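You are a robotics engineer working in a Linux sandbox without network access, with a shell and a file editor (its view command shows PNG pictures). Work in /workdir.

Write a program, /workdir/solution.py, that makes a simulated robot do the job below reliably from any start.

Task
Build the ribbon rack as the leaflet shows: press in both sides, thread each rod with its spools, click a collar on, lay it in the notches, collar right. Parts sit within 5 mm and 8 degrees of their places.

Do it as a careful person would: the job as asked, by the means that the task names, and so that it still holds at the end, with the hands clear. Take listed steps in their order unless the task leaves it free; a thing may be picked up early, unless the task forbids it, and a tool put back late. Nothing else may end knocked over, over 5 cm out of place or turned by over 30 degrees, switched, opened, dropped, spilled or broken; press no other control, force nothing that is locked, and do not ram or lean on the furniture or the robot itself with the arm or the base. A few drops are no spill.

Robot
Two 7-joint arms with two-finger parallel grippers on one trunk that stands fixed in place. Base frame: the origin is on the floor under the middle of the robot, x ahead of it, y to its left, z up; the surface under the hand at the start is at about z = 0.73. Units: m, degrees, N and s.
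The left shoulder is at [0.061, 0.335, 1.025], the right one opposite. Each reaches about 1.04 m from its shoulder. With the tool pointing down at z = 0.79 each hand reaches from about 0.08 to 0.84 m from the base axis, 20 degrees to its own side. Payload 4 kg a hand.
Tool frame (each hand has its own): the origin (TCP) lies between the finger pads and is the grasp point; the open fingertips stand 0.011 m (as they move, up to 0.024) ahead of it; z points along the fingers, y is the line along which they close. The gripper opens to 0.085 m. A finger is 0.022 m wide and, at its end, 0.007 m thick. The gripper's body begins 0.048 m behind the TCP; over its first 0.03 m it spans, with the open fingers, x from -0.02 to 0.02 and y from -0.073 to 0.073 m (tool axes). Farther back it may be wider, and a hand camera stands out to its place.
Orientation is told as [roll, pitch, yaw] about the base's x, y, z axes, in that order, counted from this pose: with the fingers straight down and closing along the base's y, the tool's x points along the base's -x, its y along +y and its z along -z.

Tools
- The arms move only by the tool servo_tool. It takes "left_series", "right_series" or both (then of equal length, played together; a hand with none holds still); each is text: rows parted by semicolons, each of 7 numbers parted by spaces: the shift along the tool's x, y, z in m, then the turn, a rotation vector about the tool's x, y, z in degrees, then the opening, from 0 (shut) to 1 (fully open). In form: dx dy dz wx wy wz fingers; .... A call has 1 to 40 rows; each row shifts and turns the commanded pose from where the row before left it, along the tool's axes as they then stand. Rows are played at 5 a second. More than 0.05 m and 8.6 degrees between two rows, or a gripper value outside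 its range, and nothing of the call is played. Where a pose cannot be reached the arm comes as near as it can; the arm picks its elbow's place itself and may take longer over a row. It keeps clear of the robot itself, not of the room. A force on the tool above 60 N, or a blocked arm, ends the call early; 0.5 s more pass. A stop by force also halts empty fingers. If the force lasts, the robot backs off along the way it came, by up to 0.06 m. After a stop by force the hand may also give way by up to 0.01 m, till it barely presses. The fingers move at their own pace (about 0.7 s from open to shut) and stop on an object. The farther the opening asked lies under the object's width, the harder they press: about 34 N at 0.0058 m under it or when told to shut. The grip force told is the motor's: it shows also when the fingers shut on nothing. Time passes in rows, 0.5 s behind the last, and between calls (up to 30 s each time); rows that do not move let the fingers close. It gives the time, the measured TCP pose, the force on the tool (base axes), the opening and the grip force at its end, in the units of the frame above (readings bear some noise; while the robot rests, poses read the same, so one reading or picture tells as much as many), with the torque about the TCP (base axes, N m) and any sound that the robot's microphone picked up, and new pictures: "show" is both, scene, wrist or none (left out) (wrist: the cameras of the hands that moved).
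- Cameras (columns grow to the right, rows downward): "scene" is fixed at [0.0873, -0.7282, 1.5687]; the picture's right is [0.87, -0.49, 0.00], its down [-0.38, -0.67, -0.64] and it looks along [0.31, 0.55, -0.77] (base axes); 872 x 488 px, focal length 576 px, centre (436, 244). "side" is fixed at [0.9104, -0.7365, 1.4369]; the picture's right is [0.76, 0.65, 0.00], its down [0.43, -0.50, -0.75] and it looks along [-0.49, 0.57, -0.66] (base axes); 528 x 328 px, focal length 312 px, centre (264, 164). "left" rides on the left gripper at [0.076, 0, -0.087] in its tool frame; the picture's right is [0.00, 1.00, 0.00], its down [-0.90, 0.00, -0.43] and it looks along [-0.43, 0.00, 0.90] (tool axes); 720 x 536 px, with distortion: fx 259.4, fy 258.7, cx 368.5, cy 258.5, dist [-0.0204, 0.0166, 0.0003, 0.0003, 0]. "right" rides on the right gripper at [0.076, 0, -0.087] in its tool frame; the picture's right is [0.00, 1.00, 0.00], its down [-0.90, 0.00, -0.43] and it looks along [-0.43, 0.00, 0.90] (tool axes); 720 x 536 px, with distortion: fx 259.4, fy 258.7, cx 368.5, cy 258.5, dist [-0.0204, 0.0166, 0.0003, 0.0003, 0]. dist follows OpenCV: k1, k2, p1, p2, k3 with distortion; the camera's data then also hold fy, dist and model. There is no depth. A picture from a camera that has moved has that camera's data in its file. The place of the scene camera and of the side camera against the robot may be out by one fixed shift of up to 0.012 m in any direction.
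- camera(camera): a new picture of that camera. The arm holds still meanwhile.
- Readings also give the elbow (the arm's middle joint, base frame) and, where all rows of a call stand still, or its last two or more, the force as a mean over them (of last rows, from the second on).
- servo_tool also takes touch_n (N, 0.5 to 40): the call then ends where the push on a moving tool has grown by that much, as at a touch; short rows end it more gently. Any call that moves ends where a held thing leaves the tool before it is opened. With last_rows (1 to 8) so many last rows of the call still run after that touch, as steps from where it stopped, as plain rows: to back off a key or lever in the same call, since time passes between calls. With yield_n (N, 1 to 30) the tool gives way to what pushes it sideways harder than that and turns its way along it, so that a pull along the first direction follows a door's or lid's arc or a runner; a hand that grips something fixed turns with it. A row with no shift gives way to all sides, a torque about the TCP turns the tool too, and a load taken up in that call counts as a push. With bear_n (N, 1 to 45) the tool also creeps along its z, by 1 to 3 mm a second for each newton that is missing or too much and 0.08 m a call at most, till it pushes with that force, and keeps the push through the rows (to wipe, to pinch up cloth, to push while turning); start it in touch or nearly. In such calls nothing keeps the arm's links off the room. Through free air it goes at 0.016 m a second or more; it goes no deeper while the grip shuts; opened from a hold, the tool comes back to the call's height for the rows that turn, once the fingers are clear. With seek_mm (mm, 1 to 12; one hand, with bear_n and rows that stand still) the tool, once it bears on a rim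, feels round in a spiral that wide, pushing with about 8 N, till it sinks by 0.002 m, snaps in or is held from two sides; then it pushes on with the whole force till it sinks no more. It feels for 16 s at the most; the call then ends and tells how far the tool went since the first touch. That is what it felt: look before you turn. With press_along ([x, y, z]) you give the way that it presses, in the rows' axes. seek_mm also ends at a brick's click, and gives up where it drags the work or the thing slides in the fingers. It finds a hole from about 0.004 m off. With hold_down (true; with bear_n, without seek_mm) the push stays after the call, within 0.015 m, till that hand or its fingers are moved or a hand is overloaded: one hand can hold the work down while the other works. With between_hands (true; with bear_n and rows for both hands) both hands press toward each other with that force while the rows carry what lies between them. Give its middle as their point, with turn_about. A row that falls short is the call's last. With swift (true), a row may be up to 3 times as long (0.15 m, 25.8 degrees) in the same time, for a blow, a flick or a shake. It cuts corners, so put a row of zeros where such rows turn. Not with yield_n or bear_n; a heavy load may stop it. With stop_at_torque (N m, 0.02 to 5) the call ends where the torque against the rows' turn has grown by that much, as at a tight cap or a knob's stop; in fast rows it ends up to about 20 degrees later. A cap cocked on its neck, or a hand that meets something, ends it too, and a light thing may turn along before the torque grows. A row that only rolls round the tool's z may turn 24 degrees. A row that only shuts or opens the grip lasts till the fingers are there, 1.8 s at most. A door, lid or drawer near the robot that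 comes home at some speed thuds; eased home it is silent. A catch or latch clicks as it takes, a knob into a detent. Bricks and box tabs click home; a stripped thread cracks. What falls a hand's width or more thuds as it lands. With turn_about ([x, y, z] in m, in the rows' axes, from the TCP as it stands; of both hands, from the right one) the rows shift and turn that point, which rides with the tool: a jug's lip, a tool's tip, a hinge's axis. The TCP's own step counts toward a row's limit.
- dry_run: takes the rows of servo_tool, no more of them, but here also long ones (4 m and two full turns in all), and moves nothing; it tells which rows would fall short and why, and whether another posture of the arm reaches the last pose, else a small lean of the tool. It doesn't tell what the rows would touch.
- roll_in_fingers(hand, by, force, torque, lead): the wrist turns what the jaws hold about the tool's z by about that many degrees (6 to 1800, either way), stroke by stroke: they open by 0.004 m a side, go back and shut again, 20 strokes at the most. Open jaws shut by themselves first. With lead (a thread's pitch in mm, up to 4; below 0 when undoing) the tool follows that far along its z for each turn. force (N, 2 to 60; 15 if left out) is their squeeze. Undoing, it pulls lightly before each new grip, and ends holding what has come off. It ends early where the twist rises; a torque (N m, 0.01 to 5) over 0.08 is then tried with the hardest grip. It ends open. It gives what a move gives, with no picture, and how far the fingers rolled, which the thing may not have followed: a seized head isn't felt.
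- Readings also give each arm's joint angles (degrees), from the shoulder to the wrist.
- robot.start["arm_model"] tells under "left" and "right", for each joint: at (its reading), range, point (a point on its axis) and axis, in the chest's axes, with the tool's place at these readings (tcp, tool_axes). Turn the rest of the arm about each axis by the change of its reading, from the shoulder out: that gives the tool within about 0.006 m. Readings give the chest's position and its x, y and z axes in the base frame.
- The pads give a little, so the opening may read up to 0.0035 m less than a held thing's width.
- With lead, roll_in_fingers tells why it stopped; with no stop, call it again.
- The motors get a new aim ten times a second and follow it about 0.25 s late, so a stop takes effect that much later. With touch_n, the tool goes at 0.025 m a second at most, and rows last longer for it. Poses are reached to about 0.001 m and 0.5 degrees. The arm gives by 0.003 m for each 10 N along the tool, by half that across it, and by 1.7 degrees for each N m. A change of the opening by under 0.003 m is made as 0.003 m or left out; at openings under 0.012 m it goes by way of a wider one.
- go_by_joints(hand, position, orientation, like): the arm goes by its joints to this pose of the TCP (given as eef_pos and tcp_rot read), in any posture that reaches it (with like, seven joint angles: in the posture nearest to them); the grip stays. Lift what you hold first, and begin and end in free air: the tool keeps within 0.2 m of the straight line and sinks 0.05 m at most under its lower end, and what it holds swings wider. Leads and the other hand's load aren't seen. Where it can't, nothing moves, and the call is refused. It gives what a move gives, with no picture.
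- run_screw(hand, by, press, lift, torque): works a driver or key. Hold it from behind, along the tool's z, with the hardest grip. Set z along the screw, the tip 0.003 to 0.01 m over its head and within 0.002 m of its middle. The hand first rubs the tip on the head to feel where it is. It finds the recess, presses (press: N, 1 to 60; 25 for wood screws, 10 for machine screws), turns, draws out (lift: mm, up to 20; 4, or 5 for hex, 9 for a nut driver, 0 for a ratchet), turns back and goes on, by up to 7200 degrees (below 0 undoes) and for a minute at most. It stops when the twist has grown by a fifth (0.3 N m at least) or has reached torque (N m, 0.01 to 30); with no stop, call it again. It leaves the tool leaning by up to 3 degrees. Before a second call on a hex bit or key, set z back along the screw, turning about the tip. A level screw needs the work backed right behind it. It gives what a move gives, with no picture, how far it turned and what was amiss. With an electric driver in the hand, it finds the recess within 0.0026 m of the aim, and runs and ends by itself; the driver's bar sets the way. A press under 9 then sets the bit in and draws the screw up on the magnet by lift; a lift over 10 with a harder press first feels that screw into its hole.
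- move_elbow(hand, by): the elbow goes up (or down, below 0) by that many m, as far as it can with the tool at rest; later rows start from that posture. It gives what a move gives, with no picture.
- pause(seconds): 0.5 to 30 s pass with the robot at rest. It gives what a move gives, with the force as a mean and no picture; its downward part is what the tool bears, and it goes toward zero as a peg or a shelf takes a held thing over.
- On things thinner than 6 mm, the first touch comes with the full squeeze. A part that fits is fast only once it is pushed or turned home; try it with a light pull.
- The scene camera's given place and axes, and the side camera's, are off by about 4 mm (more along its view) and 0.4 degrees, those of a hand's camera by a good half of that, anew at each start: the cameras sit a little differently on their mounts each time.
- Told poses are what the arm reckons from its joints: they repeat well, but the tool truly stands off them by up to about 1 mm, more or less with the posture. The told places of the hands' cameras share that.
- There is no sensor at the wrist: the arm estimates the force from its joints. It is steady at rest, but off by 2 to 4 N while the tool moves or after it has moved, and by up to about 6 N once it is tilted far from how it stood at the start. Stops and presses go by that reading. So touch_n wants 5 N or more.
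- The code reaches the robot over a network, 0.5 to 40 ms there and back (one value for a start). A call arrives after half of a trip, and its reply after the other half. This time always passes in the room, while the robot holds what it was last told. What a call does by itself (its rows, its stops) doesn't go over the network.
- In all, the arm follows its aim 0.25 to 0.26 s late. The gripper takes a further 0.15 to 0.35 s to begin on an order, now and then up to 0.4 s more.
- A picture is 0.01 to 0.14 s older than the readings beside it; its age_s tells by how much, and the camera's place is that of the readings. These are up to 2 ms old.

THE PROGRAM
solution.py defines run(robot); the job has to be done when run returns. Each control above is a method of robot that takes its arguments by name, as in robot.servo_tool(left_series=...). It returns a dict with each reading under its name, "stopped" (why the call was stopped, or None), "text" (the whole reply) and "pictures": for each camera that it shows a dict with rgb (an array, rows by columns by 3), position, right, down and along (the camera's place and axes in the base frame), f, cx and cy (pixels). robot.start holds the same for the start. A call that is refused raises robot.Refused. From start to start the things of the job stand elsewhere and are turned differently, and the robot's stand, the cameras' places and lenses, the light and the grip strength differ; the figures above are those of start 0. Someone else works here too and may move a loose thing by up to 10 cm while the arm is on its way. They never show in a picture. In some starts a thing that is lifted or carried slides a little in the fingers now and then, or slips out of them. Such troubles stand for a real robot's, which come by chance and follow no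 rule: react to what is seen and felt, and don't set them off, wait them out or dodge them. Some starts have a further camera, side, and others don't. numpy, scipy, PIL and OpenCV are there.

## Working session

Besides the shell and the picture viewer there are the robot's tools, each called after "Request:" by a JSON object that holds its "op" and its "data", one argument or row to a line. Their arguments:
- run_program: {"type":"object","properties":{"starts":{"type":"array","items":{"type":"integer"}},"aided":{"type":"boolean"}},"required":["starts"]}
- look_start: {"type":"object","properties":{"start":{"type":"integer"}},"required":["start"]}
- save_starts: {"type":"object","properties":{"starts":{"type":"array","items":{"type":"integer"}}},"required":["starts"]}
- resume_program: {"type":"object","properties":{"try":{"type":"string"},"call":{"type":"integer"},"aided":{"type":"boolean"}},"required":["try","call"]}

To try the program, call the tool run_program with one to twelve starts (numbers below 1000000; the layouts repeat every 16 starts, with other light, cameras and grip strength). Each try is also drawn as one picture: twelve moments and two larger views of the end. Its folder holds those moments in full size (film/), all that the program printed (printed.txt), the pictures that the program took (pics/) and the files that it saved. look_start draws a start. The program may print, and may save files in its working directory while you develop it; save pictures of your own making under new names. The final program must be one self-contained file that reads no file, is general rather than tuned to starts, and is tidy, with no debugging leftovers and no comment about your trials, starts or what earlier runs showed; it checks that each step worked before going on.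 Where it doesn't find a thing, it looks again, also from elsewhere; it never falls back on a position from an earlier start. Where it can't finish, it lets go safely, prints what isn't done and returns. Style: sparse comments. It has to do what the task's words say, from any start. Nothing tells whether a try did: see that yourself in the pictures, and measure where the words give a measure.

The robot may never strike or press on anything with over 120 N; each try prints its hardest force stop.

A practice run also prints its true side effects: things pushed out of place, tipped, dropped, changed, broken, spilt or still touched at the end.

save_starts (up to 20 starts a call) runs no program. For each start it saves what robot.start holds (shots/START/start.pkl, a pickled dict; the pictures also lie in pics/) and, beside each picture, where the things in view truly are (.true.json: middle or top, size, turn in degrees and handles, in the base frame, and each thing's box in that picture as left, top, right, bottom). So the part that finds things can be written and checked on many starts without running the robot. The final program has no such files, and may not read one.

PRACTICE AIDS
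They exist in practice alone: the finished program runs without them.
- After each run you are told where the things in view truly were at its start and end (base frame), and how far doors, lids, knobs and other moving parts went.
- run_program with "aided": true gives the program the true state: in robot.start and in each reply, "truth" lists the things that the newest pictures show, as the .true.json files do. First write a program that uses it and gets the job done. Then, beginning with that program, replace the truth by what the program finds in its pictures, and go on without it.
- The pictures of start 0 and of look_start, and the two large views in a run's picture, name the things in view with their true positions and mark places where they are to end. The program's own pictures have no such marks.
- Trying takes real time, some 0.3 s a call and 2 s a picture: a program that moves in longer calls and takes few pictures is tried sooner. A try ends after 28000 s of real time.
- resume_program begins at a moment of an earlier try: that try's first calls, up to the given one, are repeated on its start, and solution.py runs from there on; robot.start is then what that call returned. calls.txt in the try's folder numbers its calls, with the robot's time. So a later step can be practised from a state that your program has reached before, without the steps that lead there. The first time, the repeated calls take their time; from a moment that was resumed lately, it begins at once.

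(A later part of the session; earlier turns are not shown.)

```bash
cd /workdir && cat src/40_scene.py
```

```text
# ---------------------------------------------------------------- what lies where

HUES = {"blue": (0.37, 0.54, 1), "gold": (1, 0.88, 0.45), "green": (0.55, 1, 0.87), "pink": (1, 0.71, 0.92),
        "red": (1, 0.38, 0.45), "white": (0.83, 0.89, 1)}
MAT = mm(-210, -500, 0), mm(260, 500, 170)
TABLE = box((-200, 900), (-1200, 1200), (-60, 0))
RAILS = box((-76, 84), (-192, -107), (0, 14))
CLUTTER = [box((-200, 300), (485, 900), (0, 50)), box((320, 900), (-300, 900), (0, 260))]


def name_colour(rgb):
    """From a colour given relative to the mat's."""
    name = min(HUES, key=lambda hue: norm(rgb / rgb.max() - HUES[hue]))
    if name == "white" and rgb.max() < 1:
        return "black" if rgb.max() < 0.75 else None
    return name if norm(rgb / rgb.max() - HUES[name]) < 0.22 else None


def is_at(rod, pose):
    return bool(rod.pose) and norm(rod.centre - Rod(pose).centre) < 5 * MM and angle(rod.pose.axis, pose.axis) < 5


class Scene:
    def __init__(self):
        self.kit = self.leaflet = None
        self.base, self.blocks = Base(), []
        self.sides, self.rods = [Side() for _ in range(2)], [Rod() for _ in range(3)]
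        self.rings = [Collar() for _ in range(3)]
        self.rows = []

    @property
    def movable(self):
        return [self.base] + self.sides + self.rods + self.rings

    @property
    def parts(self):
        return self.blocks + [part for part in self.movable if part.pose]

    @property
    def missing(self):
        return [part for part in self.movable if not part.pose]

    def solids(self, *but):
        return [solid for part in self.parts if part not in but for solid in part.solids]

    def obstacles(self, *but):
        return self.solids(*but) + self.leaflet.solids + [solid.at(self.kit) for solid in [RAILS] + CLUTTER]

    def block_of(self, rod):
        return next((block for block in self.blocks if is_at(rod, block.seat)), None)

    def is_laid(self, rod):
        return rod.fastened and bool(self.base.pose) and is_at(rod, self.base.notches(rod.row))

    def anchor(self, shots):
        """Finds the base, and by it the mat with its blocks and leaflet."""
        score, pose = Chart(shots, (0.25, -0.45), (0.95, 0.35)).candidates(self.base, 0.738, 0, 1)[0]
        if score < 0.42:
            raise Trouble("the base is not in sight")
        self.base.pose = pose
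        adjust([Guess(self.base, 5, (0.2, 0.2, 2))], shots, [], 6 * MM)
        self.lay_out()

    def lay_out(self):
        ahead = unit(self.base.pose.R[:, 0] * [1, 1, 0])
        self.kit = Pose(self.base.pose.p - Base.HEIGHT * MM * UP, swing(AHEAD, ahead))
        self.blocks = [Block(self.kit @ Pose(mm(x, 135, Block.HEIGHT))) for x in (-106, -6, 94)]
        self.leaflet = Leaflet(self.kit @ Pose(mm(155, 0, 0), about(LEFT, -60) @ about(UP, -90)))

    def guess(self, part, rise=0.5):
        """How far a part at rest may be from where it is thought to be."""
        if isinstance(part, Rod) and not self.block_of(part):
            return Guess(part, (3, 3, 2 * rise), 4 * rise)
        return Guess(part, (3, 3, rise), (0.05, 0.05, 2))

    def calibrate(self, shots, arms):
        """Fits the cameras' mounts and all that is found to one another."""
        guesses = [self.guess(part, 2) for part in self.parts]
        guesses += [Guess(Pads(shot.tool), 0.2, 0.2, shots=[shot]) for shot in shots if shot.gap >= 85]
        adjust(guesses, shots, self.parts, 0, (3, 3, 2, 1.5), arms)

    def balanced(self, shot):
        """The picture's colours relative to the mat's."""
        if shot.balanced is None:
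            patches = grid(np.arange(-180, 150, 10), np.r_[-420:-200:10, 100:420:10], [0]).reshape(-1, 3)
            colours, seen = shot.colours(self.kit @ (patches * MM))
            shot.balanced = shot.image / (np.median(colours[seen], axis=0) if seen.sum() > 20 else np.float32(150))
        return shot.balanced

    def colour_at(self, pose, patch, shots):
        """The colour of a patch, given as points and normals in that frame."""
        points, normals, colours = pose @ patch[0], patch[1] @ pose.R.T, []
        for shot in shots:
            seen = shot.sees(points, self.solids()) & (angle(shot.pose.p - points, normals) < 68)
            colours += list(sample(self.balanced(shot), shot.project(points))[seen])
        return name_colour(np.median(colours, axis=0)) if len(colours) > 3 else None

    def read_leaflet(self, shot):
        """The rows' colours, back row first and each from flange to collar."""
        page = self.leaflet.pose
        slides = grid(np.arange(-12, 13), np.arange(-12, 13), [0]).reshape(-1, 3) * MM @ page.R.T
        score, slide = best_shift(self.leaflet, [shot], [], slides)
        cell = grid([-1.5, 0, 1.5], [-5, 0, 5], [0]).reshape(-1, 3) * MM
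        rows = [[self.colour_at(page.shifted(slide), (cell + mm(x, y, 0), UP), [shot]) for x in Leaflet.CELLS]
                for y in Leaflet.ROWS]
        if score < 0.3 or any(colour not in HUES for row in rows for colour in row):
            raise Trouble("the leaflet cannot be read")
        self.rows = [row + [Collar.colour] for row in rows]
        self.rings += [Spool(colour) for row in rows for colour in row]

    def fit(self, part, shots, slide=0.0):
        """Refines the part's pose if the pictures bear it out. Returns how well they do, or None if it is out of view."""
        before, guess = part.pose, self.guess(part, 0.5 if len(shots) == 1 else 2)
        support, count = (a[0] for a in adjust([guess], shots, self.parts, slide))
        if support < part.SURE or count < 25:
            part.pose = before
        return support if count >= 25 else None

    def shows_colours(self, part, shots):
        if isinstance(part, Ring):
            return self.colour_at(part.pose, part.skin(), shots) == part.colour
        rings = enumerate(part.rings[:4]) if isinstance(part, Rod) else []
        wrong = [self.colour_at(part.ring_pose(i, ring), ring.girth(), shots) not in (ring.colour, None) for i, ring in rings]
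        return sum(wrong) < 2

    def overlaps(self, part):
        balls = np.vstack([solid.beads() for solid in part.solids])
        solids = self.solids(part, *self.blocks) + self.leaflet.solids + [TABLE.at(self.kit)]
        return clearance([HERE], balls[balls[:, 3] > 0], solids)[0] < -5 * MM

    def review(self, shots):
        """Forgets the places of the parts that the pictures show to be gone."""
        for part in self.movable:
            support = self.fit(part, shots, 4 * MM) if part.pose else None
            if isinstance(part, Rod) and part.pose and part.rings and not part.fastened:
                self.recount(part, shots)
                support = self.fit(part, shots)
            if support is not None and support < part.SURE:
                part.pose = None

    def recount(self, rod, shots):
        """Takes from the top of a rod's list the rings that are not on it."""
        while rod.rings:
            ring = rod.rings[-1]
            there = self.fit(rod, shots) or 0
            rod.rings.pop()
            if there + 0.04 > (self.fit(rod, shots) or 0) and there >= rod.SURE:
                return rod.rings.append(ring)
            self.rings.append(ring)

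    def search(self, shots):
        """Looks for the missing parts all over the mat."""
        corners = self.kit @ grid(*np.transpose(MAT)).reshape(-1, 3)
        chart = Chart(shots, corners.min(0), corners.max(0))
        self.search_rests(chart, (Base, Side, Spool), 0)
        self.search_rods(shots)
        self.search_loaded_rods(chart)
        self.search_rests(chart, (Collar,), 0)
        self.search_rests(chart, (Spool, Collar), 1)

    def search_rests(self, chart, kinds, attitude):
        for kind in kinds:
            wanted = [part for part in self.missing if type(part) is kind]
            if not wanted:
                continue
            places = chart.candidates(wanted[0], self.kit.p[2], attitude, 22 if issubclass(kind, Ring) else 4)
            for (score, pose), part in itertools.product(places, wanted):
                if score > 0.25 and not part.pose:
                    part.pose = pose
                    if not self.shows_colours(part, chart.shots) or self.overlaps(part):
                        part.pose = None
                    elif (self.fit(part, chart.shots, 3 * MM) or 0) < part.SURE:
                        part.pose = None

    def search_loaded_rods(self, chart):
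        for rod in self.rods:
            if rod.pose or not rod.fastened:
                continue
            poses = [block.seat for block in self.blocks] + [self.base.notches(row) for row in range(3) if self.base.pose]
            for _, pose in chart.candidates(rod, self.kit.p[2], 0, 6):
                poses += [pose, pose @ Pose(mm(0, 0, Rod.LENGTH - 5), about(AHEAD, 180))]
            self.settle_rod(rod, poses, chart.shots)

    def wood(self, shot):
        """How much each pixel looks like bare wood."""
        red, green, blue = np.log(np.maximum(self.balanced(shot), 0.05)).transpose(2, 0, 1)
        warm, ruddy = red - blue, red - green
        return np.float32(np.clip((warm - 0.08) / 0.1, 0, 1) * np.clip((0.12 + 0.3 * warm - ruddy) / 0.05, 0, 1)
                          * np.clip((ruddy + 0.05) / 0.04, 0, 1))

    def wood_cloud(self, shots, woods):
        """Points of space that look like slim wood from all sides and belong to no known part."""
        points = self.kit @ grid(*(np.arange(a + 3 * MM, b, 4 * MM) for a, b in zip(*MAT))).reshape(-1, 3)
        hits, views = np.zeros((2, len(points)))
        for shot, wood in zip(shots, woods):
            broad = cv2.dilate(np.float32(cv2.blur(np.float32(wood > 0.1), (31, 31)) > 0.72), np.ones((21, 21)))
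            uv = shot.project(points)
            seen = sample(shot.unhidden * (1 - broad * (wood > 0.1)), uv)
            hits, views = hits + seen * sample(wood, uv), views + seen
            points, hits, views = (a[views - hits < 1.5] for a in (points, hits, views))
        points = points[(views > 2.5) & (hits > 0.78 * views)]
        for solid in self.obstacles() + [TABLE.at(self.kit)]:
            points = points[solid.distance(points) > 2 * MM]
        return points

    def search_rods(self, shots):
        wanted = [rod for rod in self.rods if not rod.pose and not rod.rings]
        if not wanted:
            return
        woods = [self.wood(shot) for shot in shots]
        seeds = [(block.seat.p, block.seat @ mm(0, 0, Rod.LENGTH)) for block in self.blocks]
        seeds += [ends[::way] for ends in stretches(self.wood_cloud(shots, woods), 16) for way in (1, -1)]
        for _ in range(len(wanted) + 1):
            wooden = [solid for part in self.blocks + self.sides + self.rods for solid in part.solids]
            wooden += self.base.solids[len(Base.BOARD):]
            maps = [np.dstack([cv2.GaussianBlur(wood, (0, 0), 1.5), shot.beside(wooden)]) for shot, wood in zip(shots, woods)]
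            fits = sorted((fit_silhouette(np.array(ends), shots, maps) for ends in seeds), key=lambda fit: -fit[0])
            seeds = [ends for score, ends in fits if score > 0.62]
            if any(self.settle_rod(wanted[0], [Pose(foot, swing(UP, tip - foot))], shots) for foot, tip in seeds[:10]):
                wanted.pop(0)
            if not wanted:
                return

    def settle_rod(self, rod, poses, shots):
        """Gives the rod the best pose near one of these, if the pictures bear one out."""
        fits = [(rod.SURE, None)]
        for pose, reach in itertools.product(poses, (0, 22)):
            rod.pose = pose
            adjust([Guess(rod, 4, 4)], shots, self.parts, 0, (5, 3))
            slides = np.arange(-reach, reach + 1)[:, None] * MM * rod.pose.axis
            rod.pose = rod.pose.shifted(best_shift(rod, shots, self.parts, slides)[1])
            support = self.fit(rod, shots) or 0
            if support >= rod.SURE and not self.overlaps(rod) and self.shows_colours(rod, shots):
                fits.append((support, rod.pose))
        rod.pose = max(fits, key=lambda fit: fit[0])[1]
        if self.block_of(rod):
            rod.pose = self.block_of(rod).seat
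        return rod.pose


def stretches(cloud, count):
    """The ends of straight stretches, as long as a rod, that the cloud fills best."""
    random, found = np.random.default_rng(0), []
    while len(found) < count and len(cloud) > 15:
        some = cloud[random.permutation(len(cloud))[:1500]]
        first, second = np.nonzero(np.abs(norm(some[:150, None] - some) - 0.07) < 0.04)
        pairs = random.permutation(len(first))[:600]
        if not len(pairs):
            break
        middles, axes = (some[first[pairs]] + some[second[pairs]]) / 2, unit(some[first[pairs]] - some[second[pairs]])
        along = np.einsum("ijk,ik->ij", some - middles[:, None], axes)
        near = (norm(some - middles[:, None]) ** 2 - along ** 2 < (4 * MM) ** 2) & (np.abs(along) < 0.08)
        best = np.argmax([len(set(np.round(a[keep] / (6 * MM)))) for a, keep in zip(along, near)])
        middle, axis = middles[best] + axes[best] * np.median(along[best, near[best]]), axes[best]
        found.append([middle + end * Rod.LENGTH / 2 * MM * axis for end in (-1, 1)])
        cloud = cloud[(norm(np.cross(cloud - middle, axis)) > 9 * MM) | (norm(cloud - middle) > 0.08)]
    return found


def fit_silhouette(ends, shots, maps):
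    """Moves a rod's two ends till it covers wood in the pictures with none beside it. Returns the score and the ends."""
    marks = [(z, 0, 1) for z in range(3, 145, 10)] + [(22, x, 1.5) for x in (-13, 13)] + [(152, 0, -2), (-7, 0, -0.5)]
    along, across, weights = np.transpose(marks + [(z, x, -0.8) for z in range(50, 145, 22) for x in (-9, 9)])
    random = np.random.default_rng(0)
    for spread in mm(12, 9, 6, 4, 3, 2, 1.5, 1):
        tries = ends + spread * random.normal(size=(150, 2, 3)) * random.random((150, 2, 1)) * (np.arange(150) > 0)[:, None, None]
        axes = unit(tries[:, 1] - tries[:, 0])
        feet = tries.mean(1) + axes * (2 * spread * random.normal(size=(150, 1)) * (np.arange(150) > 0)[:, None] - Rod.LENGTH / 2 * MM)
        total, count = 0, 10
        for shot, image in zip(shots, maps):
            sideways = unit(np.cross(axes, feet - shot.pose.p))
            points = feet[:, None] + MM * (along[:, None] * axes[:, None] + across[:, None] * sideways[:, None])
            wood, seen = np.moveaxis(sample(image, shot.project(points)), -1, 0)
            total, count = total + ((wood - (weights < 0)) * seen) @ weights, count + seen @ np.abs(weights)
        best = np.argmax(total / count)
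        ends = np.array([feet[best], feet[best] + Rod.LENGTH * MM * axes[best]])
    return (total / count)[best], ends
```

```bash
cd /workdir && cat src/50_plan.py
```

```text
# ---------------------------------------------------------------- choosing grasps and ways

Grip = collections.namedtuple("Grip", "cost tool width depths")
Plan = collections.namedtuple("Plan", "cost arm part tool width opening goal")
NO_PLAN = Plan(np.inf, None, None, None, 0, 0, None)
PLAY = 4 * MM
PADS = Pose(mm(0, 0, 12))


def cheapest(plans):
    return min([NO_PLAN, *plans], key=lambda plan: plan.cost)


def grips(part):
    """Ways to hold the part: the tool in its frame, and how far its axis may lie ahead of the TCP."""
    def grip(cost, height, tilt, camera_on_top, width, *depths):
        return Grip(cost, Pose(mm(0, 0, height), leaning(180, tilt, camera_on_top)), width * MM, mm(*depths))

    if isinstance(part, Side):
        return [Grip(tilt / 30, Pose(mm(22, 0, 70), leaning(180, tilt)), 10 * MM, mm(6)) for tilt in (0, 8, 16, 24)]
    if isinstance(part, Spool):
        return [grip(abs(tilt - 38) / 40, 7, tilt, True, 50, *range(4, 15)) for tilt in (38, 30, 46, 58, 70)]
    if isinstance(part, Collar):
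        return [grip(abs(tilt - 15) / 40, 6, tilt, True, 30, *range(6, 19)) for tilt in (15, 5, 25, 35, 50, 65)]
    if part.fastened:
        return [grip(abs(tilt - 60) / 30 + on_top / 2, 70, tilt, on_top, 50, 12, 14, 16)
                for tilt in (60, 70, 80) for on_top in (False, True)]
    shaft = itertools.product((42, 52, 64, 76, 88, 102, 116, 132), (40, 55, 70, 82, 100))
    return [grip(abs(height - 70) / 100 + abs(tilt - 55) / 100 + on_top * 0.3, height, tilt, on_top,
                 11 if 26 < height < 120 else 9, 8, 12, 15, 17, 19, 20, 21, 21.7)
            for height, tilt in [*shaft, (4, 96), (6, 110), (8, 125)] for on_top in (False, True)]


def rolled(part, pose):
    """The poses that look the same as this one for the part."""
    if isinstance(part, Side):
        return [pose]
    level = np.degrees(np.arctan2(pose.R[2, 1], pose.R[2, 0])) if abs(pose.axis[2]) < 0.98 else 0
    return [pose @ spun(UP, level + roll) for roll in range(0, 360, 10)]


def centred(part, hold):
    """The part's pose in the tool frame once the fingers have squared it and drawn it to their middle."""
    pivot = hold @ (hold.local(PADS.p) * ([1, 0, 1] if isinstance(part, Side) else [0, 0, 1]))
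    if isinstance(part, Side):
        spin = swing(hold.R[:, 1], LEFT * np.sign(hold.R[1, 1]))
    else:
        spin = swing(hold.axis, hold.axis * [1, 0, 1])
    return Pose(pivot * [1, 0, 1] + spin @ (hold.p - pivot), spin @ hold.R)


def way_in(tool):
    """The most upward direction along which the open fingers pass what lies between them."""
    return unit(UP - tool.R[2, 1] * tool.R[:, 1])


def rate(scene, arm, tools, gaps, obstacles, rise):
    """The cost of working at each tool pose, coming from above; endless where it cannot be done."""
    strain = np.maximum(arm.strain(tools), arm.strain([tool.shifted(rise * UP) for tool in tools]))
    slopes = np.array([tool.R[2] for tool in tools])
    costs = np.where((strain < 0.9) & (slopes[:, 2] < -0.1), strain ** 2 + 0.6 * np.abs(slopes[:, 1]), np.inf)
    able = np.flatnonzero(np.isfinite(costs))
    if len(able):
        beads = np.vstack([hand_beads(round(gap / MM)) for gap in gaps])
        poses = [tools[i].shifted(by) for i in able for by in (0 * UP, 0.3 * rise * UP, rise * UP, 0.6 * rise * way_in(tools[i]))]
        room = clearance(poses, beads, obstacles, 14 * MM).reshape(-1, 4).min(1)
        over_table = clearance(poses[::4], beads, [TABLE.at(scene.kit)]) > 0.5 * MM
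        costs[able] += np.where(over_table & (room > 0.5 * MM), 2.5 * (1 - room / (14 * MM)) ** 3, np.inf)
    for failed in arm.shunned:
        costs += [0.7 * (norm(tool.twist_to(failed) * [1, 1, 1, 0.1, 0.1, 0.1]) < 0.05) for tool in tools]
    return costs


def plan_release(scene, arm, part, hold, width, goals):
    """The best (cost, tool pose, goal's index) to let go of the part at one of the goals, given as (cost, pose)."""
    best, obstacles = (np.inf, None, None), scene.obstacles(part)
    for index, (cost, goal) in enumerate(goals):
        if cost < best[0]:
            tools = [pose @ hold.inv for pose in rolled(part, goal)]
            costs = cost + rate(scene, arm, tools, [width + 2 * PLAY], obstacles, 0.05)
            if arm.held:
                costs += [0.05 * norm(turn_of(tool.R @ arm.pose.R.T)) for tool in tools]
            if costs.min() < best[0]:
                best = costs.min(), tools[costs.argmin()], index
    return best


def deepest(tools, grip, floor):
    """The tool poses drawn back as far as the fingertips need to clear the floor."""
    beads = hand_beads(round(grip.width / MM))
    poses = [tool.advanced(-depth) for tool in tools for depth in grip.depths]
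    fits = clearance(poses, beads[beads[:, 2] > 12 * MM], floor, 3 * MM).reshape(len(tools), -1) > 1.5 * MM
    return [tool.advanced(-grip.depths[fit.argmax()]) for tool, fit in zip(tools, fits) if fit.any()]


def plan_grasp(scene, arm, part, goals):
    """The best grasp from which the part can be brought to a goal."""
    ways = [part.pose]
    if isinstance(part, Ring):
        ways = [way for way in (part.pose, part.pose @ spun(AHEAD, 180)) if way.axis[2] > -0.5]
    best, obstacles = NO_PLAN, scene.obstacles(part)
    floor = [TABLE.at(scene.kit)] + scene.base.solids[:1] + [block.solids[0] for block in scene.blocks]
    for grip, way in itertools.product(sorted(grips(part), key=lambda grip: grip.cost), ways):
        tools = [pose @ grip.tool for pose in rolled(part, way)] if grip.cost < best.cost else []
        tools = [tool for tool in tools if abs(tool.R[2, 1]) < 0.6 and tool.axis[2] < -0.1]
        tools = tools and deepest(tools, grip, floor)
        for cost, opening in ((grip.cost, grip.width + 4 * PLAY), (grip.cost + 0.4, grip.width + 2 * PLAY)):
            if not tools or clearance(tools[:1], hand_beads(round((grip.width + 2 * PLAY) / MM)), part.solids)[0] < 2 * MM:
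                break
            costs = cost + rate(scene, arm, tools, [opening, grip.width], obstacles, 0.06)
            if costs.min() < best.cost:
                tool = tools[costs.argmin()]
                further, _, goal = plan_release(scene, arm, part, tool.inv @ way, grip.width, goals)
                best = cheapest([best, Plan(costs.min() + further, arm, part, tool, grip.width, opening, goal)])
    return best


def free_spots(scene, part, count):
    """Goals on the mat with much room round them."""
    rest, yaws = part.rests[0]
    places = grid(np.arange(-140, 130, 15), np.arange(-430, 390, 15), [0]).reshape(-1, 3) * MM
    poses = [scene.kit @ Pose(place, about(UP, yaw)) @ rest for place in places for yaw in yaws]
    beads = np.vstack([solid.beads() for solid in part.shape])
    brink = [box((-400, -170), (-900, 900), (-100, -10)).at(scene.kit)]
    costs = 10 * (0.05 - clearance(poses, beads[beads[:, 3] > 0], scene.obstacles(part) + brink, 0.05))
    centres = np.repeat(places, len(yaws), axis=0)
    costs, spots = costs + 0.2 * norm(centres), []
    for _ in range(count):
        best = costs.argmin()
        spots.append((costs[best], poses[best]))
        costs += [(norm(centre - centres[best]) < 0.06) * (angle(pose.axis, poses[best].axis) < 80) for centre, pose in zip(centres, poses)]
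    return spots


def way_out(arm, obstacles, rise):
    """The lift, straight or a little aslant, that leaves most room for the hand and its load."""
    slants = np.vstack([np.zeros(3), circle(8 * MM, 0, 8)[0]])
    poses = [arm.pose.shifted(slant * min(1, lift / 0.016) + lift * UP) for slant in slants for lift in mm(8, 16, 25, 35, 50)]
    room = clearance(poses, arm.beads(), obstacles, 3 * MM).reshape(len(slants), -1)
    socketed = clearance([arm.pose], arm.beads(), obstacles)[0] < -4 * MM
    slant = slants[0 if socketed else np.argmax(room.min(1) + room.mean(1) - 0.15 * norm(slants))]
    return [arm.pose.shifted(slant + lift * UP) for lift in (0.016, rise)]


def route(arm, goal, bulge, beads, obstacles):
    """The way to the goal, as low as the things in between allow: straight, or bulging as the joints would go."""
    start, margin = arm.pose, 18 * MM
    turning = np.abs(arm.postures([goal])[0] - arm.joints)[4:].max()
    count = 3 + int(max(norm(goal.p - start.p) / 0.025, turning / 8))
    path = [Pose(p + bulge * (pose.p - p) * [1, 1, 0], pose.R)
            for p, pose in zip(np.linspace(start.p, goal.p, count), arm.sweep(goal, count))]
    lifts = np.arange(0, 0.32, 0.015)
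    room = clearance([pose.shifted(lift * UP) for pose in path for lift in lifts], beads, obstacles, margin)
    blocked = room.reshape(count, -1) < margin
    heights = np.array([pose.p[2] for pose in path]) + (blocked * (lifts + 0.015)).max(1)
    heights = ndimage.maximum_filter1d(heights, 3) if blocked.any() else heights
    heights = np.minimum(np.maximum.accumulate(heights), np.maximum.accumulate(heights[::-1])[::-1])
    return [pose.shifted((height - pose.p[2]) * UP) for pose, height in zip(path, heights)] + [goal]


def viewpoint(arm, eye, target, obstacles):
    """A tool pose that brings the camera to the eye, or near it, looking at the target."""
    options = []
    for pull, aim, roll in itertools.product((0, 0.04, 0.08, 0.14), (-0.18, 0, -0.36), range(0, 360, 15)):
        at = eye + pull * unit((arm.shoulder - eye) * [1, 1, 0])
        R = swing(-UP, target - at) @ about(UP, roll) @ TOOL_DOWN @ swing(vec(aim, 0, 1), UP)
        cost = 8 * pull + abs(aim + 0.18) + 0.1 * norm(turn_of(R @ arm.pose.R.T)) + 0.1 * norm(turn_of(R @ TOOL_DOWN))
        options.append((cost, Pose(at - R @ CAMERA_ON_TOOL, R)))
    costs, tools = zip(*options)
    strain = arm.strain(tools)
    tight = clearance(tools, hand_beads(85), obstacles) < 0.025
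    return tools[np.argmin(costs + strain ** 2 + 10 * (strain > 0.85) + 100 * tight)]
```

```bash
cd /workdir && cat src/60_job.py
```

```text
# ---------------------------------------------------------------- looking, taking and placing

# Where the cameras go and what they look at, in mm from the foot of the base.
LEAFLET_VIEW = (-20, -90, 330), (160, -110, 30)
VIEWS = {"right": [((70, -260, 330), (-10, -300, 0)), ((-150, -230, 330), (-20, -220, 0)),
                   ((-190, 60, 300), (0, 130, 20)), ((30, -20, 320), (0, 160, 20))],
         "left": [((-170, 220, 310), (0, 200, 20)), ((-40, 390, 320), (0, 330, 0)), ((10, 340, 310), (0, 120, 20)),
                  ((130, 170, 350), (20, 160, 20))]}


class Hands:
    def __init__(self, robot):
        self.robot, self.scene = robot, Scene()
        self.arms = {name: Arm(robot, name) for name in ("left", "right")}
        self.active = self.aimed = None
        self.random = np.random.default_rng(0)

    @property
    def holder(self):
        return next((arm for arm in self.arms.values() if arm.held), None)

    def obstacles(self, *but):
        if not self.scene.kit:
            return [box((200, 1200), (-1000, 1000), (700, 900))]
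        return self.scene.obstacles(*but) + [TABLE.at(self.scene.kit)]

    def check(self, arm, stopped=None):
        """Raises if the load is gone or the move was stopped."""
        if arm.held and arm.gap < arm.width - 6 * MM:
            part, arm.held = arm.held, None
            part.pose = None
            raise Trouble(f"the {part} slipped out of the fingers")
        if arm.held:
            arm.held.pose = arm.pose @ arm.hold
        if stopped:
            raise Trouble(f"the {arm.name} arm was stopped")

    def park(self, arm):
        self.go(arm, Pose([0.34, np.copysign(0.48, arm.shoulder[1]), 1.04], leaning(180, 5)), arm.opening)

    def travel(self, arm, goal, opening=None):
        for other in self.arms.values():
            if other is not arm and self.active is not arm:
                self.park(other)
        self.active = arm
        self.go(arm, goal, opening or arm.opening)

    def go(self, arm, goal, opening):
        beads, obstacles = arm.beads() if arm.held else arm.beads(opening), self.obstacles(arm.held)
        for bulge in (0, 0.6, 1.1):
            path = route(arm, goal, bulge, beads, obstacles)
            if opening != arm.opening and path[0].p[2] > arm.pose.p[2] + 5 * MM:
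                self.check(arm, arm.move(path[0]))
            arm.opening = opening
            if arm.reaches(path):
                self.check(arm, arm.move(*path))
                break
        else:
            height = max(pose.p[2] for pose in path) + 0.07
            self.check(arm, arm.shift((height - arm.pose.p[2]) * UP, speed=0.2))
            self.check(arm, arm.swing_to(goal.shifted((height - goal.p[2]) * UP)))
            self.check(arm, arm.move(goal))
        if norm(arm.pose.p - goal.p) > 0.01:
            raise Trouble(f"the {arm.name} arm fell short")

    def shoot(self, arm):
        shot = Shot(self.robot.camera(camera=arm.name)["pictures"][arm.name], arm)
        arm.bias += arm.pose.twist_to(shot.tool)
        return shot

    def view(self, arm, eye, target, stray=0.0):
        eye = eye + stray * self.random.uniform(-1, 1, 3) * [1, 1, 0.4]
        self.travel(arm, viewpoint(arm, eye, target, self.obstacles(arm.held)), None if arm.held else FULL_GAP)
        return self.shoot(arm)

    def tour(self, stray):
        arms = sorted(self.arms.values(), key=lambda arm: arm is not self.active)
        return [self.view(arm, *self.scene.kit @ mm(*view), stray) for arm in arms for view in VIEWS[arm.name]]

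    def confirm(self, arm, part, slide):
        """Measures the part from where the hand is. Raises if it is in view but not there."""
        support = self.scene.fit(part, [self.shoot(arm)], slide)
        if support is not None and support < part.SURE:
            raise Trouble(f"the {part} is not where it should be")

    def plan(self, part, goals):
        plans = [plan_grasp(self.scene, arm, part, goals) for arm in self.arms.values()]
        return cheapest(plan._replace(cost=plan.cost + 0.15 * (plan.arm is not self.active)) for plan in plans)

    def take(self, plan):
        """Picks the part up and lifts it clear. Returns the arm that holds it."""
        _, arm, part, tool, width, opening, _ = plan
        if not arm:
            raise Trouble("there is no room to take the next part")
        self.aimed, grasp = tool, part.pose.local(tool.p)
        self.travel(arm, tool.shifted(0.06 * way_in(tool)), max(opening, 0.05))
        self.confirm(arm, part, 6 * MM)
        tool = Pose([*(part.pose @ grasp)[:2], tool.p[2]], tool.R)
        arm.opening = opening
        self.check(arm, arm.move(*(tool.shifted(back * way_in(tool)) for back in (0.06, 0.03)), speed=0.05))
        if arm.move(tool, speed=0.025, touch_n=9) and norm(arm.pose.p - tool.p) < 3 * MM:
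            arm.shift(2.5 * MM * UP)
        if norm(arm.pose.p - tool.p) < 5 * MM:
            arm.set_fingers(width - 8 * MM if isinstance(part, Spool) else 0)
        if not width - 4 * MM < arm.gap < width + 2.5 * MM:
            arm.set_fingers(opening)
            arm.shift(0.06 * way_in(tool))
            raise Trouble(f"the {part} was missed")
        arm.held, arm.width, arm.origin = part, width, part.pose
        arm.hold = arm.pose.inv @ part.pose
        if isinstance(part, Ring) and arm.hold.axis[2] > 0:
            arm.hold = arm.hold @ spun(AHEAD, 180)
        arm.hold = centred(part, arm.hold)
        self.check(arm, arm.move(*way_out(arm, self.scene.obstacles(part), 0.05), speed=0.06))
        return arm

    def fetch(self, parts, goals):
        """Returns the arm that holds one of these parts, taking the handiest if none does."""
        if self.holder and self.holder.held not in parts:
            self.put_away(self.holder)
            raise Trouble("the hand was not free")
        return self.holder or self.take(cheapest(self.plan(part, goals) for part in parts))

    def measure(self, arm, target):
        """Finds afresh how the load sits in the fingers, and where its target stands."""
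        shot, part, fits = self.shoot(arm), arm.held, []
        for pitch, slide in ((0, 3), (0, 16), (-15, 16), (15, 16), (-35, 16), (35, 16)):
            part.pose = shot.tool @ PADS @ spun(LEFT, pitch) @ PADS.inv @ arm.hold
            guess = Guess(part, (4, 0.5, 4), (0.3, 4, 0.3), shot.tool.R, (shot.tool @ PADS).p)
            support = adjust([guess], [shot], self.scene.parts, slide * MM, (5, 3, 2, 1.5))[0][0]
            fits.append((support - 0.005 * slide - 0.001 * abs(pitch), part.pose))
        support, part.pose = max(fits, key=lambda fit: fit[0])
        if support > 0.3:
            arm.hold = shot.tool.inv @ part.pose
        self.check(arm)
        if support <= 0.3:
            raise Trouble(f"the {part} cannot be made out in the fingers")
        support = self.scene.fit(target, [shot], 3 * MM) if target else None
        if support is not None and support < 0.35 and not isinstance(target, Block):
            raise Trouble(f"the {target} is not where it should be")

    def aim(self, arm, goal):
        """The nearest tool pose that has the load at the goal."""
        now = arm.pose @ arm.hold
        return Pose(goal.p, goal.R if isinstance(arm.held, Side) else swing(now.axis, goal.axis) @ now.R) @ arm.hold.inv

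    def bring(self, arm, goals, hover, target=None):
        """Brings the load to `hover` from one of its goals and lines it up. Returns the tool pose for letting go."""
        part = arm.held
        for _ in range(4):
            _, tool, chosen = plan_release(self.scene, arm, part, arm.hold, arm.width, goals())
            if not tool:
                raise Trouble(f"there is no way to put the {part} in its place")
            self.aimed, over = tool, tool.shifted(hover(tool))
            if norm(arm.pose.twist_to(over) * [1, 1, 1, 0.1, 0.1, 0.1]) > 0.03:
                self.travel(arm, over)
            else:
                self.check(arm, arm.move(over, speed=0.1))
            self.measure(arm, target)
            better = self.aim(arm, goals()[chosen][1])
            if norm(tool.twist_to(better) * [1, 1, 1, 0.1, 0.1, 0.1]) < 5 * MM:
                return better
        raise Trouble(f"the {part} could not be lined up")

    def lower(self, arm, tool, entry, slack):
        """Sinks the load to the tool pose, slowly where it enters, and feels round if it lands over `slack` too high."""
        for miss in np.vstack([np.zeros(3), circle(1.3 * MM, 0, 6)[0], circle(2.6 * MM, 0, 10)[0]]):
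            over = lambda height: tool.shifted(miss + height * UP)
            height = arm.pose.p[2] - tool.p[2]
            start = min(height, entry + 5 * MM)
            self.check(arm, arm.move(over(height), over(start), speed=0.06))
            if not arm.move(over(max(start - 11 * MM, 0)), speed=0.012, touch_n=6):
                arm.shift((tool.p[2] - arm.pose.p[2]) * UP, speed=0.025, touch_n=8)
            self.check(arm)
            if arm.pose.p[2] - tool.p[2] < slack:
                return
            self.check(arm, arm.shift(7 * MM * UP))
        raise Trouble(f"the {arm.held} does not go in")

    def press(self, arm, travel):
        """Pushes straight down till something snaps home or bears the full push, then takes the push off."""
        rest, floor = arm.force, arm.pose.p[2] - travel
        arm.heard, home = "", False
        for _ in range(45):
            push = arm.force - rest
            home = "snap" in arm.heard or push[2] > 51
            if home or arm.pose.p[2] < floor:
                break
            if arm.shift(0.15 * MM * push * [1, 1, 0] * (norm(push[:2]) > 3) - 2.5 * MM * UP):
                break
        for _ in range(6):
            push = arm.force - rest
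            if push[2] < 4:
                break
            arm.shift(0.45 * MM * push[2] * UP + 0.15 * MM * push * [1, 1, 0])
        return home or "snap" in arm.heard

    def let_go(self, arm, pose, rise=0.05):
        part, arm.held = arm.held, None
        arm.set_fingers(arm.width + 2 * PLAY)
        part.pose = pose
        self.check(arm, arm.shift(rise * way_in(arm.pose)))

    def put(self, arm, goals, entry=0.0, target=None):
        """Sets the load down at one of the goals, `entry` deep into a hole there."""
        part = arm.held
        tool = self.bring(arm, goals, lambda tool: (entry + 0.018) * UP, target)
        self.lower(arm, tool, entry, entry - 6 * MM if entry else 8 * MM)
        self.let_go(arm, min((goal for _, goal in goals()), key=lambda goal: norm(goal.p - part.pose.p)))
        self.confirm(arm, part, 4 * MM)

    def put_away(self, arm):
        """Frees the hand: sets its load back where it came from, or else on the mat."""
        part = arm.held
        socket = isinstance(part, Side) or isinstance(part, Rod) and self.scene.block_of(Rod(arm.origin))
        with contextlib.suppress(Trouble):
            spots = [(0, arm.origin)] if socket else free_spots(self.scene, part, 4)
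            self.put(arm, lambda: spots, 18 * MM if socket else 0.0)
        if arm.held:
            with contextlib.suppress(Trouble):
                spot = free_spots(self.scene, part, 1)[0][1]
                self.travel(arm, arm.pose.shifted(Pose(spot @ part.pose.local(part.centre)).p - part.centre + 0.1 * UP))
            arm.shift((self.scene.kit.p[2] + 0.02 - arm.pose.p[2]) * UP, speed=0.025, touch_n=6)
            self.let_go(arm, None)


# ---------------------------------------------------------------- the job

class Builder(Hands):
    def __init__(self, robot):
        super().__init__(robot)
        self.doubtful, self.checked, self.setbacks = False, False, 0

    @property
    def stray(self):
        """How far to move off the usual viewpoints."""
        return 0.025 * min(self.setbacks, 3)

    def survey(self):
        self.scene = scene = Scene()
        right, arms = self.arms["right"], list(self.arms.values())
        first = self.view(right, vec(0.55, -0.08, 1.16), vec(0.58, -0.08, 0.75), self.stray)
        calibrate_on_pads(right, [first])
        scene.anchor([first])
        leaflet = self.view(right, *scene.kit @ mm(*LEAFLET_VIEW), self.stray)
        shots = [first, leaflet] + self.tour(self.stray)
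        for arm in arms:
            calibrate_on_pads(arm, [shot for shot in shots if shot.arm is arm])
        scene.fit(scene.base, shots, 5 * MM)
        scene.calibrate(shots, arms)
        scene.lay_out()
        scene.read_leaflet(leaflet)
        scene.search(shots)
        scene.calibrate(shots, arms)

    def look_again(self):
        shots = self.tour(self.stray)
        self.scene.review(shots)
        self.scene.search(shots)
        if self.scene.missing:
            raise Trouble("not found: " + ", ".join(map(str, self.scene.missing)))

    def stand_rod(self, rods):
        """Stands one of these rods in a block, or first lays it where it can be taken for that."""
        scene, options = self.scene, []
        for rod in rods:
            for block in scene.blocks:
                column = np.vstack([solid.beads() for solid in Rod(block.seat.shifted(0.02 * UP)).solids])
                if clearance([HERE], column, scene.solids(rod, block))[0] > 2 * MM:
                    options.append((self.plan(rod, [(norm(block.pose.p - rod.pose.p), block.seat)]), block))
            if min([plan.cost for plan, _ in options if plan.part is rod], default=np.inf) > 2.8:
                spots = [(cost + 0.7, pose) for cost, pose in free_spots(scene, rod, 4)]
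                options.append((self.plan(rod, spots), spots))
        plan, place = min(options, key=lambda option: option[0].cost - (option[0].arm and 25 * option[0].part.centre[2] or 0))
        arm = self.take(plan)
        if isinstance(place, Block):
            self.put(arm, lambda: [(0, place.seat)], 18 * MM, place)
        else:
            self.put(arm, lambda: place)

    def press_side(self, place):
        base = self.scene.base
        goals = lambda: [(0, base.seat(place))]
        arm = self.fetch(self.scene.sides, goals())
        tool = self.bring(arm, goals, lambda tool: 0.024 * UP - 0.35 * Base.SEATS[place].p * LEFT, base)
        self.lower(arm, tool, 10 * MM, 5 * MM)
        if not self.press(arm, 0.034):
            raise Trouble("the side does not snap in")
        self.scene.sides.remove(arm.held)
        base.filled.append(place)
        self.let_go(arm, None)
        self.confirm(arm, base, 3 * MM)

    def thread(self, rod):
        scene, index = self.scene, len(rod.rings)
        rings = [ring for ring in scene.rings if ring.colour == scene.rows[rod.row][index]]
        is_spool = isinstance(rings[0], Spool)
        lifts = mm(4, 12, 22, 35) if is_spool else mm(3, 12)
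        goals = lambda: [(40 * lift, rod.ring_pose(index, rings[0]).advanced(lift)) for lift in lifts]
        arm = self.fetch(rings, goals())
        ring = arm.held
        entry = lambda tool: rod.tip[2] + ring.HEIGHT / 2 * MM - (tool @ arm.hold).p[2]
        aside = lambda tool: -(ring.RADIUS + 16) * MM * unit(tool.R[:, 0] * [1, 1, 0])
        tool = self.bring(arm, goals, lambda tool: (entry(tool) + 0.012) * UP + aside(tool), rod)
        self.lower(arm, tool, entry(tool), 8 * MM if is_spool else entry(tool) - 5 * MM)
        scene.rings.remove(ring)
        rod.rings.append(ring)
        self.let_go(arm, None, rod.tip[2] + 0.035 - arm.pose.p[2])
        self.confirm(arm, rod, 3 * MM)

    def click_collar(self, rod):
        """Presses the collar home with a fingertip on each side of the rod."""
        gap, options = 15 * MM, []
        top = rod.pose @ mm(0, 0, rod.level(len(rod.rings)))
        tools = [Pose(top + fingertip(gap) * UP, leaning(azimuth, 0)) for azimuth in range(0, 360, 10)]
        for arm in self.arms.values():
            costs = rate(self.scene, arm, tools, [gap], self.scene.obstacles(rod), 0.04) + 0.5 * (arm is not self.active)
            options += [(cost + 0.1 * norm(turn_of(tool.R @ arm.pose.R.T)), arm, tool) for cost, tool in zip(costs, tools)]
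        _, arm, tool = min(options, key=lambda option: option[0])
        self.aimed = tool
        self.travel(arm, tool.shifted(0.035 * UP), gap)
        arm.move(tool.shifted(6 * MM * UP), speed=0.025, touch_n=8)
        pressed = self.press(arm, arm.pose.p[2] - tool.p[2] + 5 * MM)
        rod.fastened = pressed and arm.pose.p[2] - tool.p[2] < 5 * MM
        self.check(arm, arm.shift(0.04 * UP))
        if not rod.fastened:
            raise Trouble("the collar does not click on")

    def lay(self, rod):
        base = self.scene.base
        goals = lambda: [(0, base.notches(rod.row))]
        self.put(self.fetch([rod], goals()), goals, 17 * MM, base)

    def inspect(self):
        """Looks the finished rack over."""
        scene, rack = self.scene, self.scene.base.pose
        shots = [self.view(self.active, rack @ mm(*eye), rack @ mm(0, 0, 50), self.stray)
                 for eye in ((-130, -90, 270), (-130, 90, 270), (20, 0, 310))]
        scene.review(shots)
        if scene.missing or not all(scene.is_laid(rod) and scene.shows_colours(rod, shots) for rod in scene.rods):
            raise Trouble("the rack does not look as it should")
        self.checked = True

    def left_to_do(self):
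        scene = self.scene
        tasks = [f"press in the {place} side" for place in Base.SEATS if place not in scene.base.filled]
        for row, name in enumerate(("back", "middle", "front")):
            rod = next((rod for rod in scene.rods if rod.row == row), Rod())
            tasks += [f"thread the {name} rod"] * (len(rod.rings) < 4) + [f"click its collar on"] * (not rod.fastened)
            tasks += [f"lay the {name} rod in its notches"] * (not scene.is_laid(rod))
        return tasks or ["look the rack over"]

    def step(self):
        """Does the next thing that the state of the kit asks for."""
        scene = self.scene
        if not scene.rows:
            return self.survey()
        if not self.holder and (self.doubtful or scene.missing):
            self.doubtful = False
            return self.look_again()
        loose = [rod for rod in scene.rods if not rod.fastened and not scene.block_of(rod)]
        if loose:
            return self.put_away(self.holder) if self.holder else self.stand_rod(loose)
        for place in Base.SEATS:
            if place not in scene.base.filled:
                return self.press_side(place)
        for row in range(3):
            rod = min(scene.rods, key=lambda rod: (rod.row != row, rod.row is not None, rod.pose.p[0]))
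            rod.row = row
            if len(rod.rings) < len(scene.rows[row]):
                return self.thread(rod)
            if not rod.fastened:
                return self.click_collar(rod)
            if not scene.is_laid(rod) or self.holder and self.holder.held is rod:
                return self.lay(rod)
        return self.inspect()

    def work(self):
        """Returns why the job was given up, or None once it is done."""
        fewest, failed_holding = np.inf, False
        for _ in range(150):
            try:
                if failed_holding and self.holder and self.setbacks > 1:
                    self.put_away(self.holder)
                self.step()
                failed_holding = False
            except (Trouble, self.robot.Refused) as trouble:
                self.doubtful, self.setbacks, failed_holding = True, self.setbacks + 1, bool(self.holder)
                if self.aimed:
                    self.active.shunned.append(self.aimed)
                    self.aimed = None
                if self.setbacks > 9:
                    return trouble
            if self.checked:
                return None
            remaining = len(self.left_to_do()) + len(self.scene.rings) - sum(map(bool, map(self.scene.block_of, self.scene.rods))) / 4
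            if self.scene.rows and remaining < fewest:
                fewest, self.setbacks = remaining, 0
        return "there is no headway"

    def withdraw(self):
        for arm in self.arms.values():
            with contextlib.suppress(Trouble, self.robot.Refused):
                if arm.held:
                    self.put_away(arm)
            with contextlib.suppress(Trouble, self.robot.Refused):
                self.park(arm)


def run(robot):
    builder = Builder(robot)
    reason = builder.work()
    builder.withdraw()
    if reason:
        print(f"Given up, since {reason}. Still to do: {', '.join(builder.left_to_do())}.")
```

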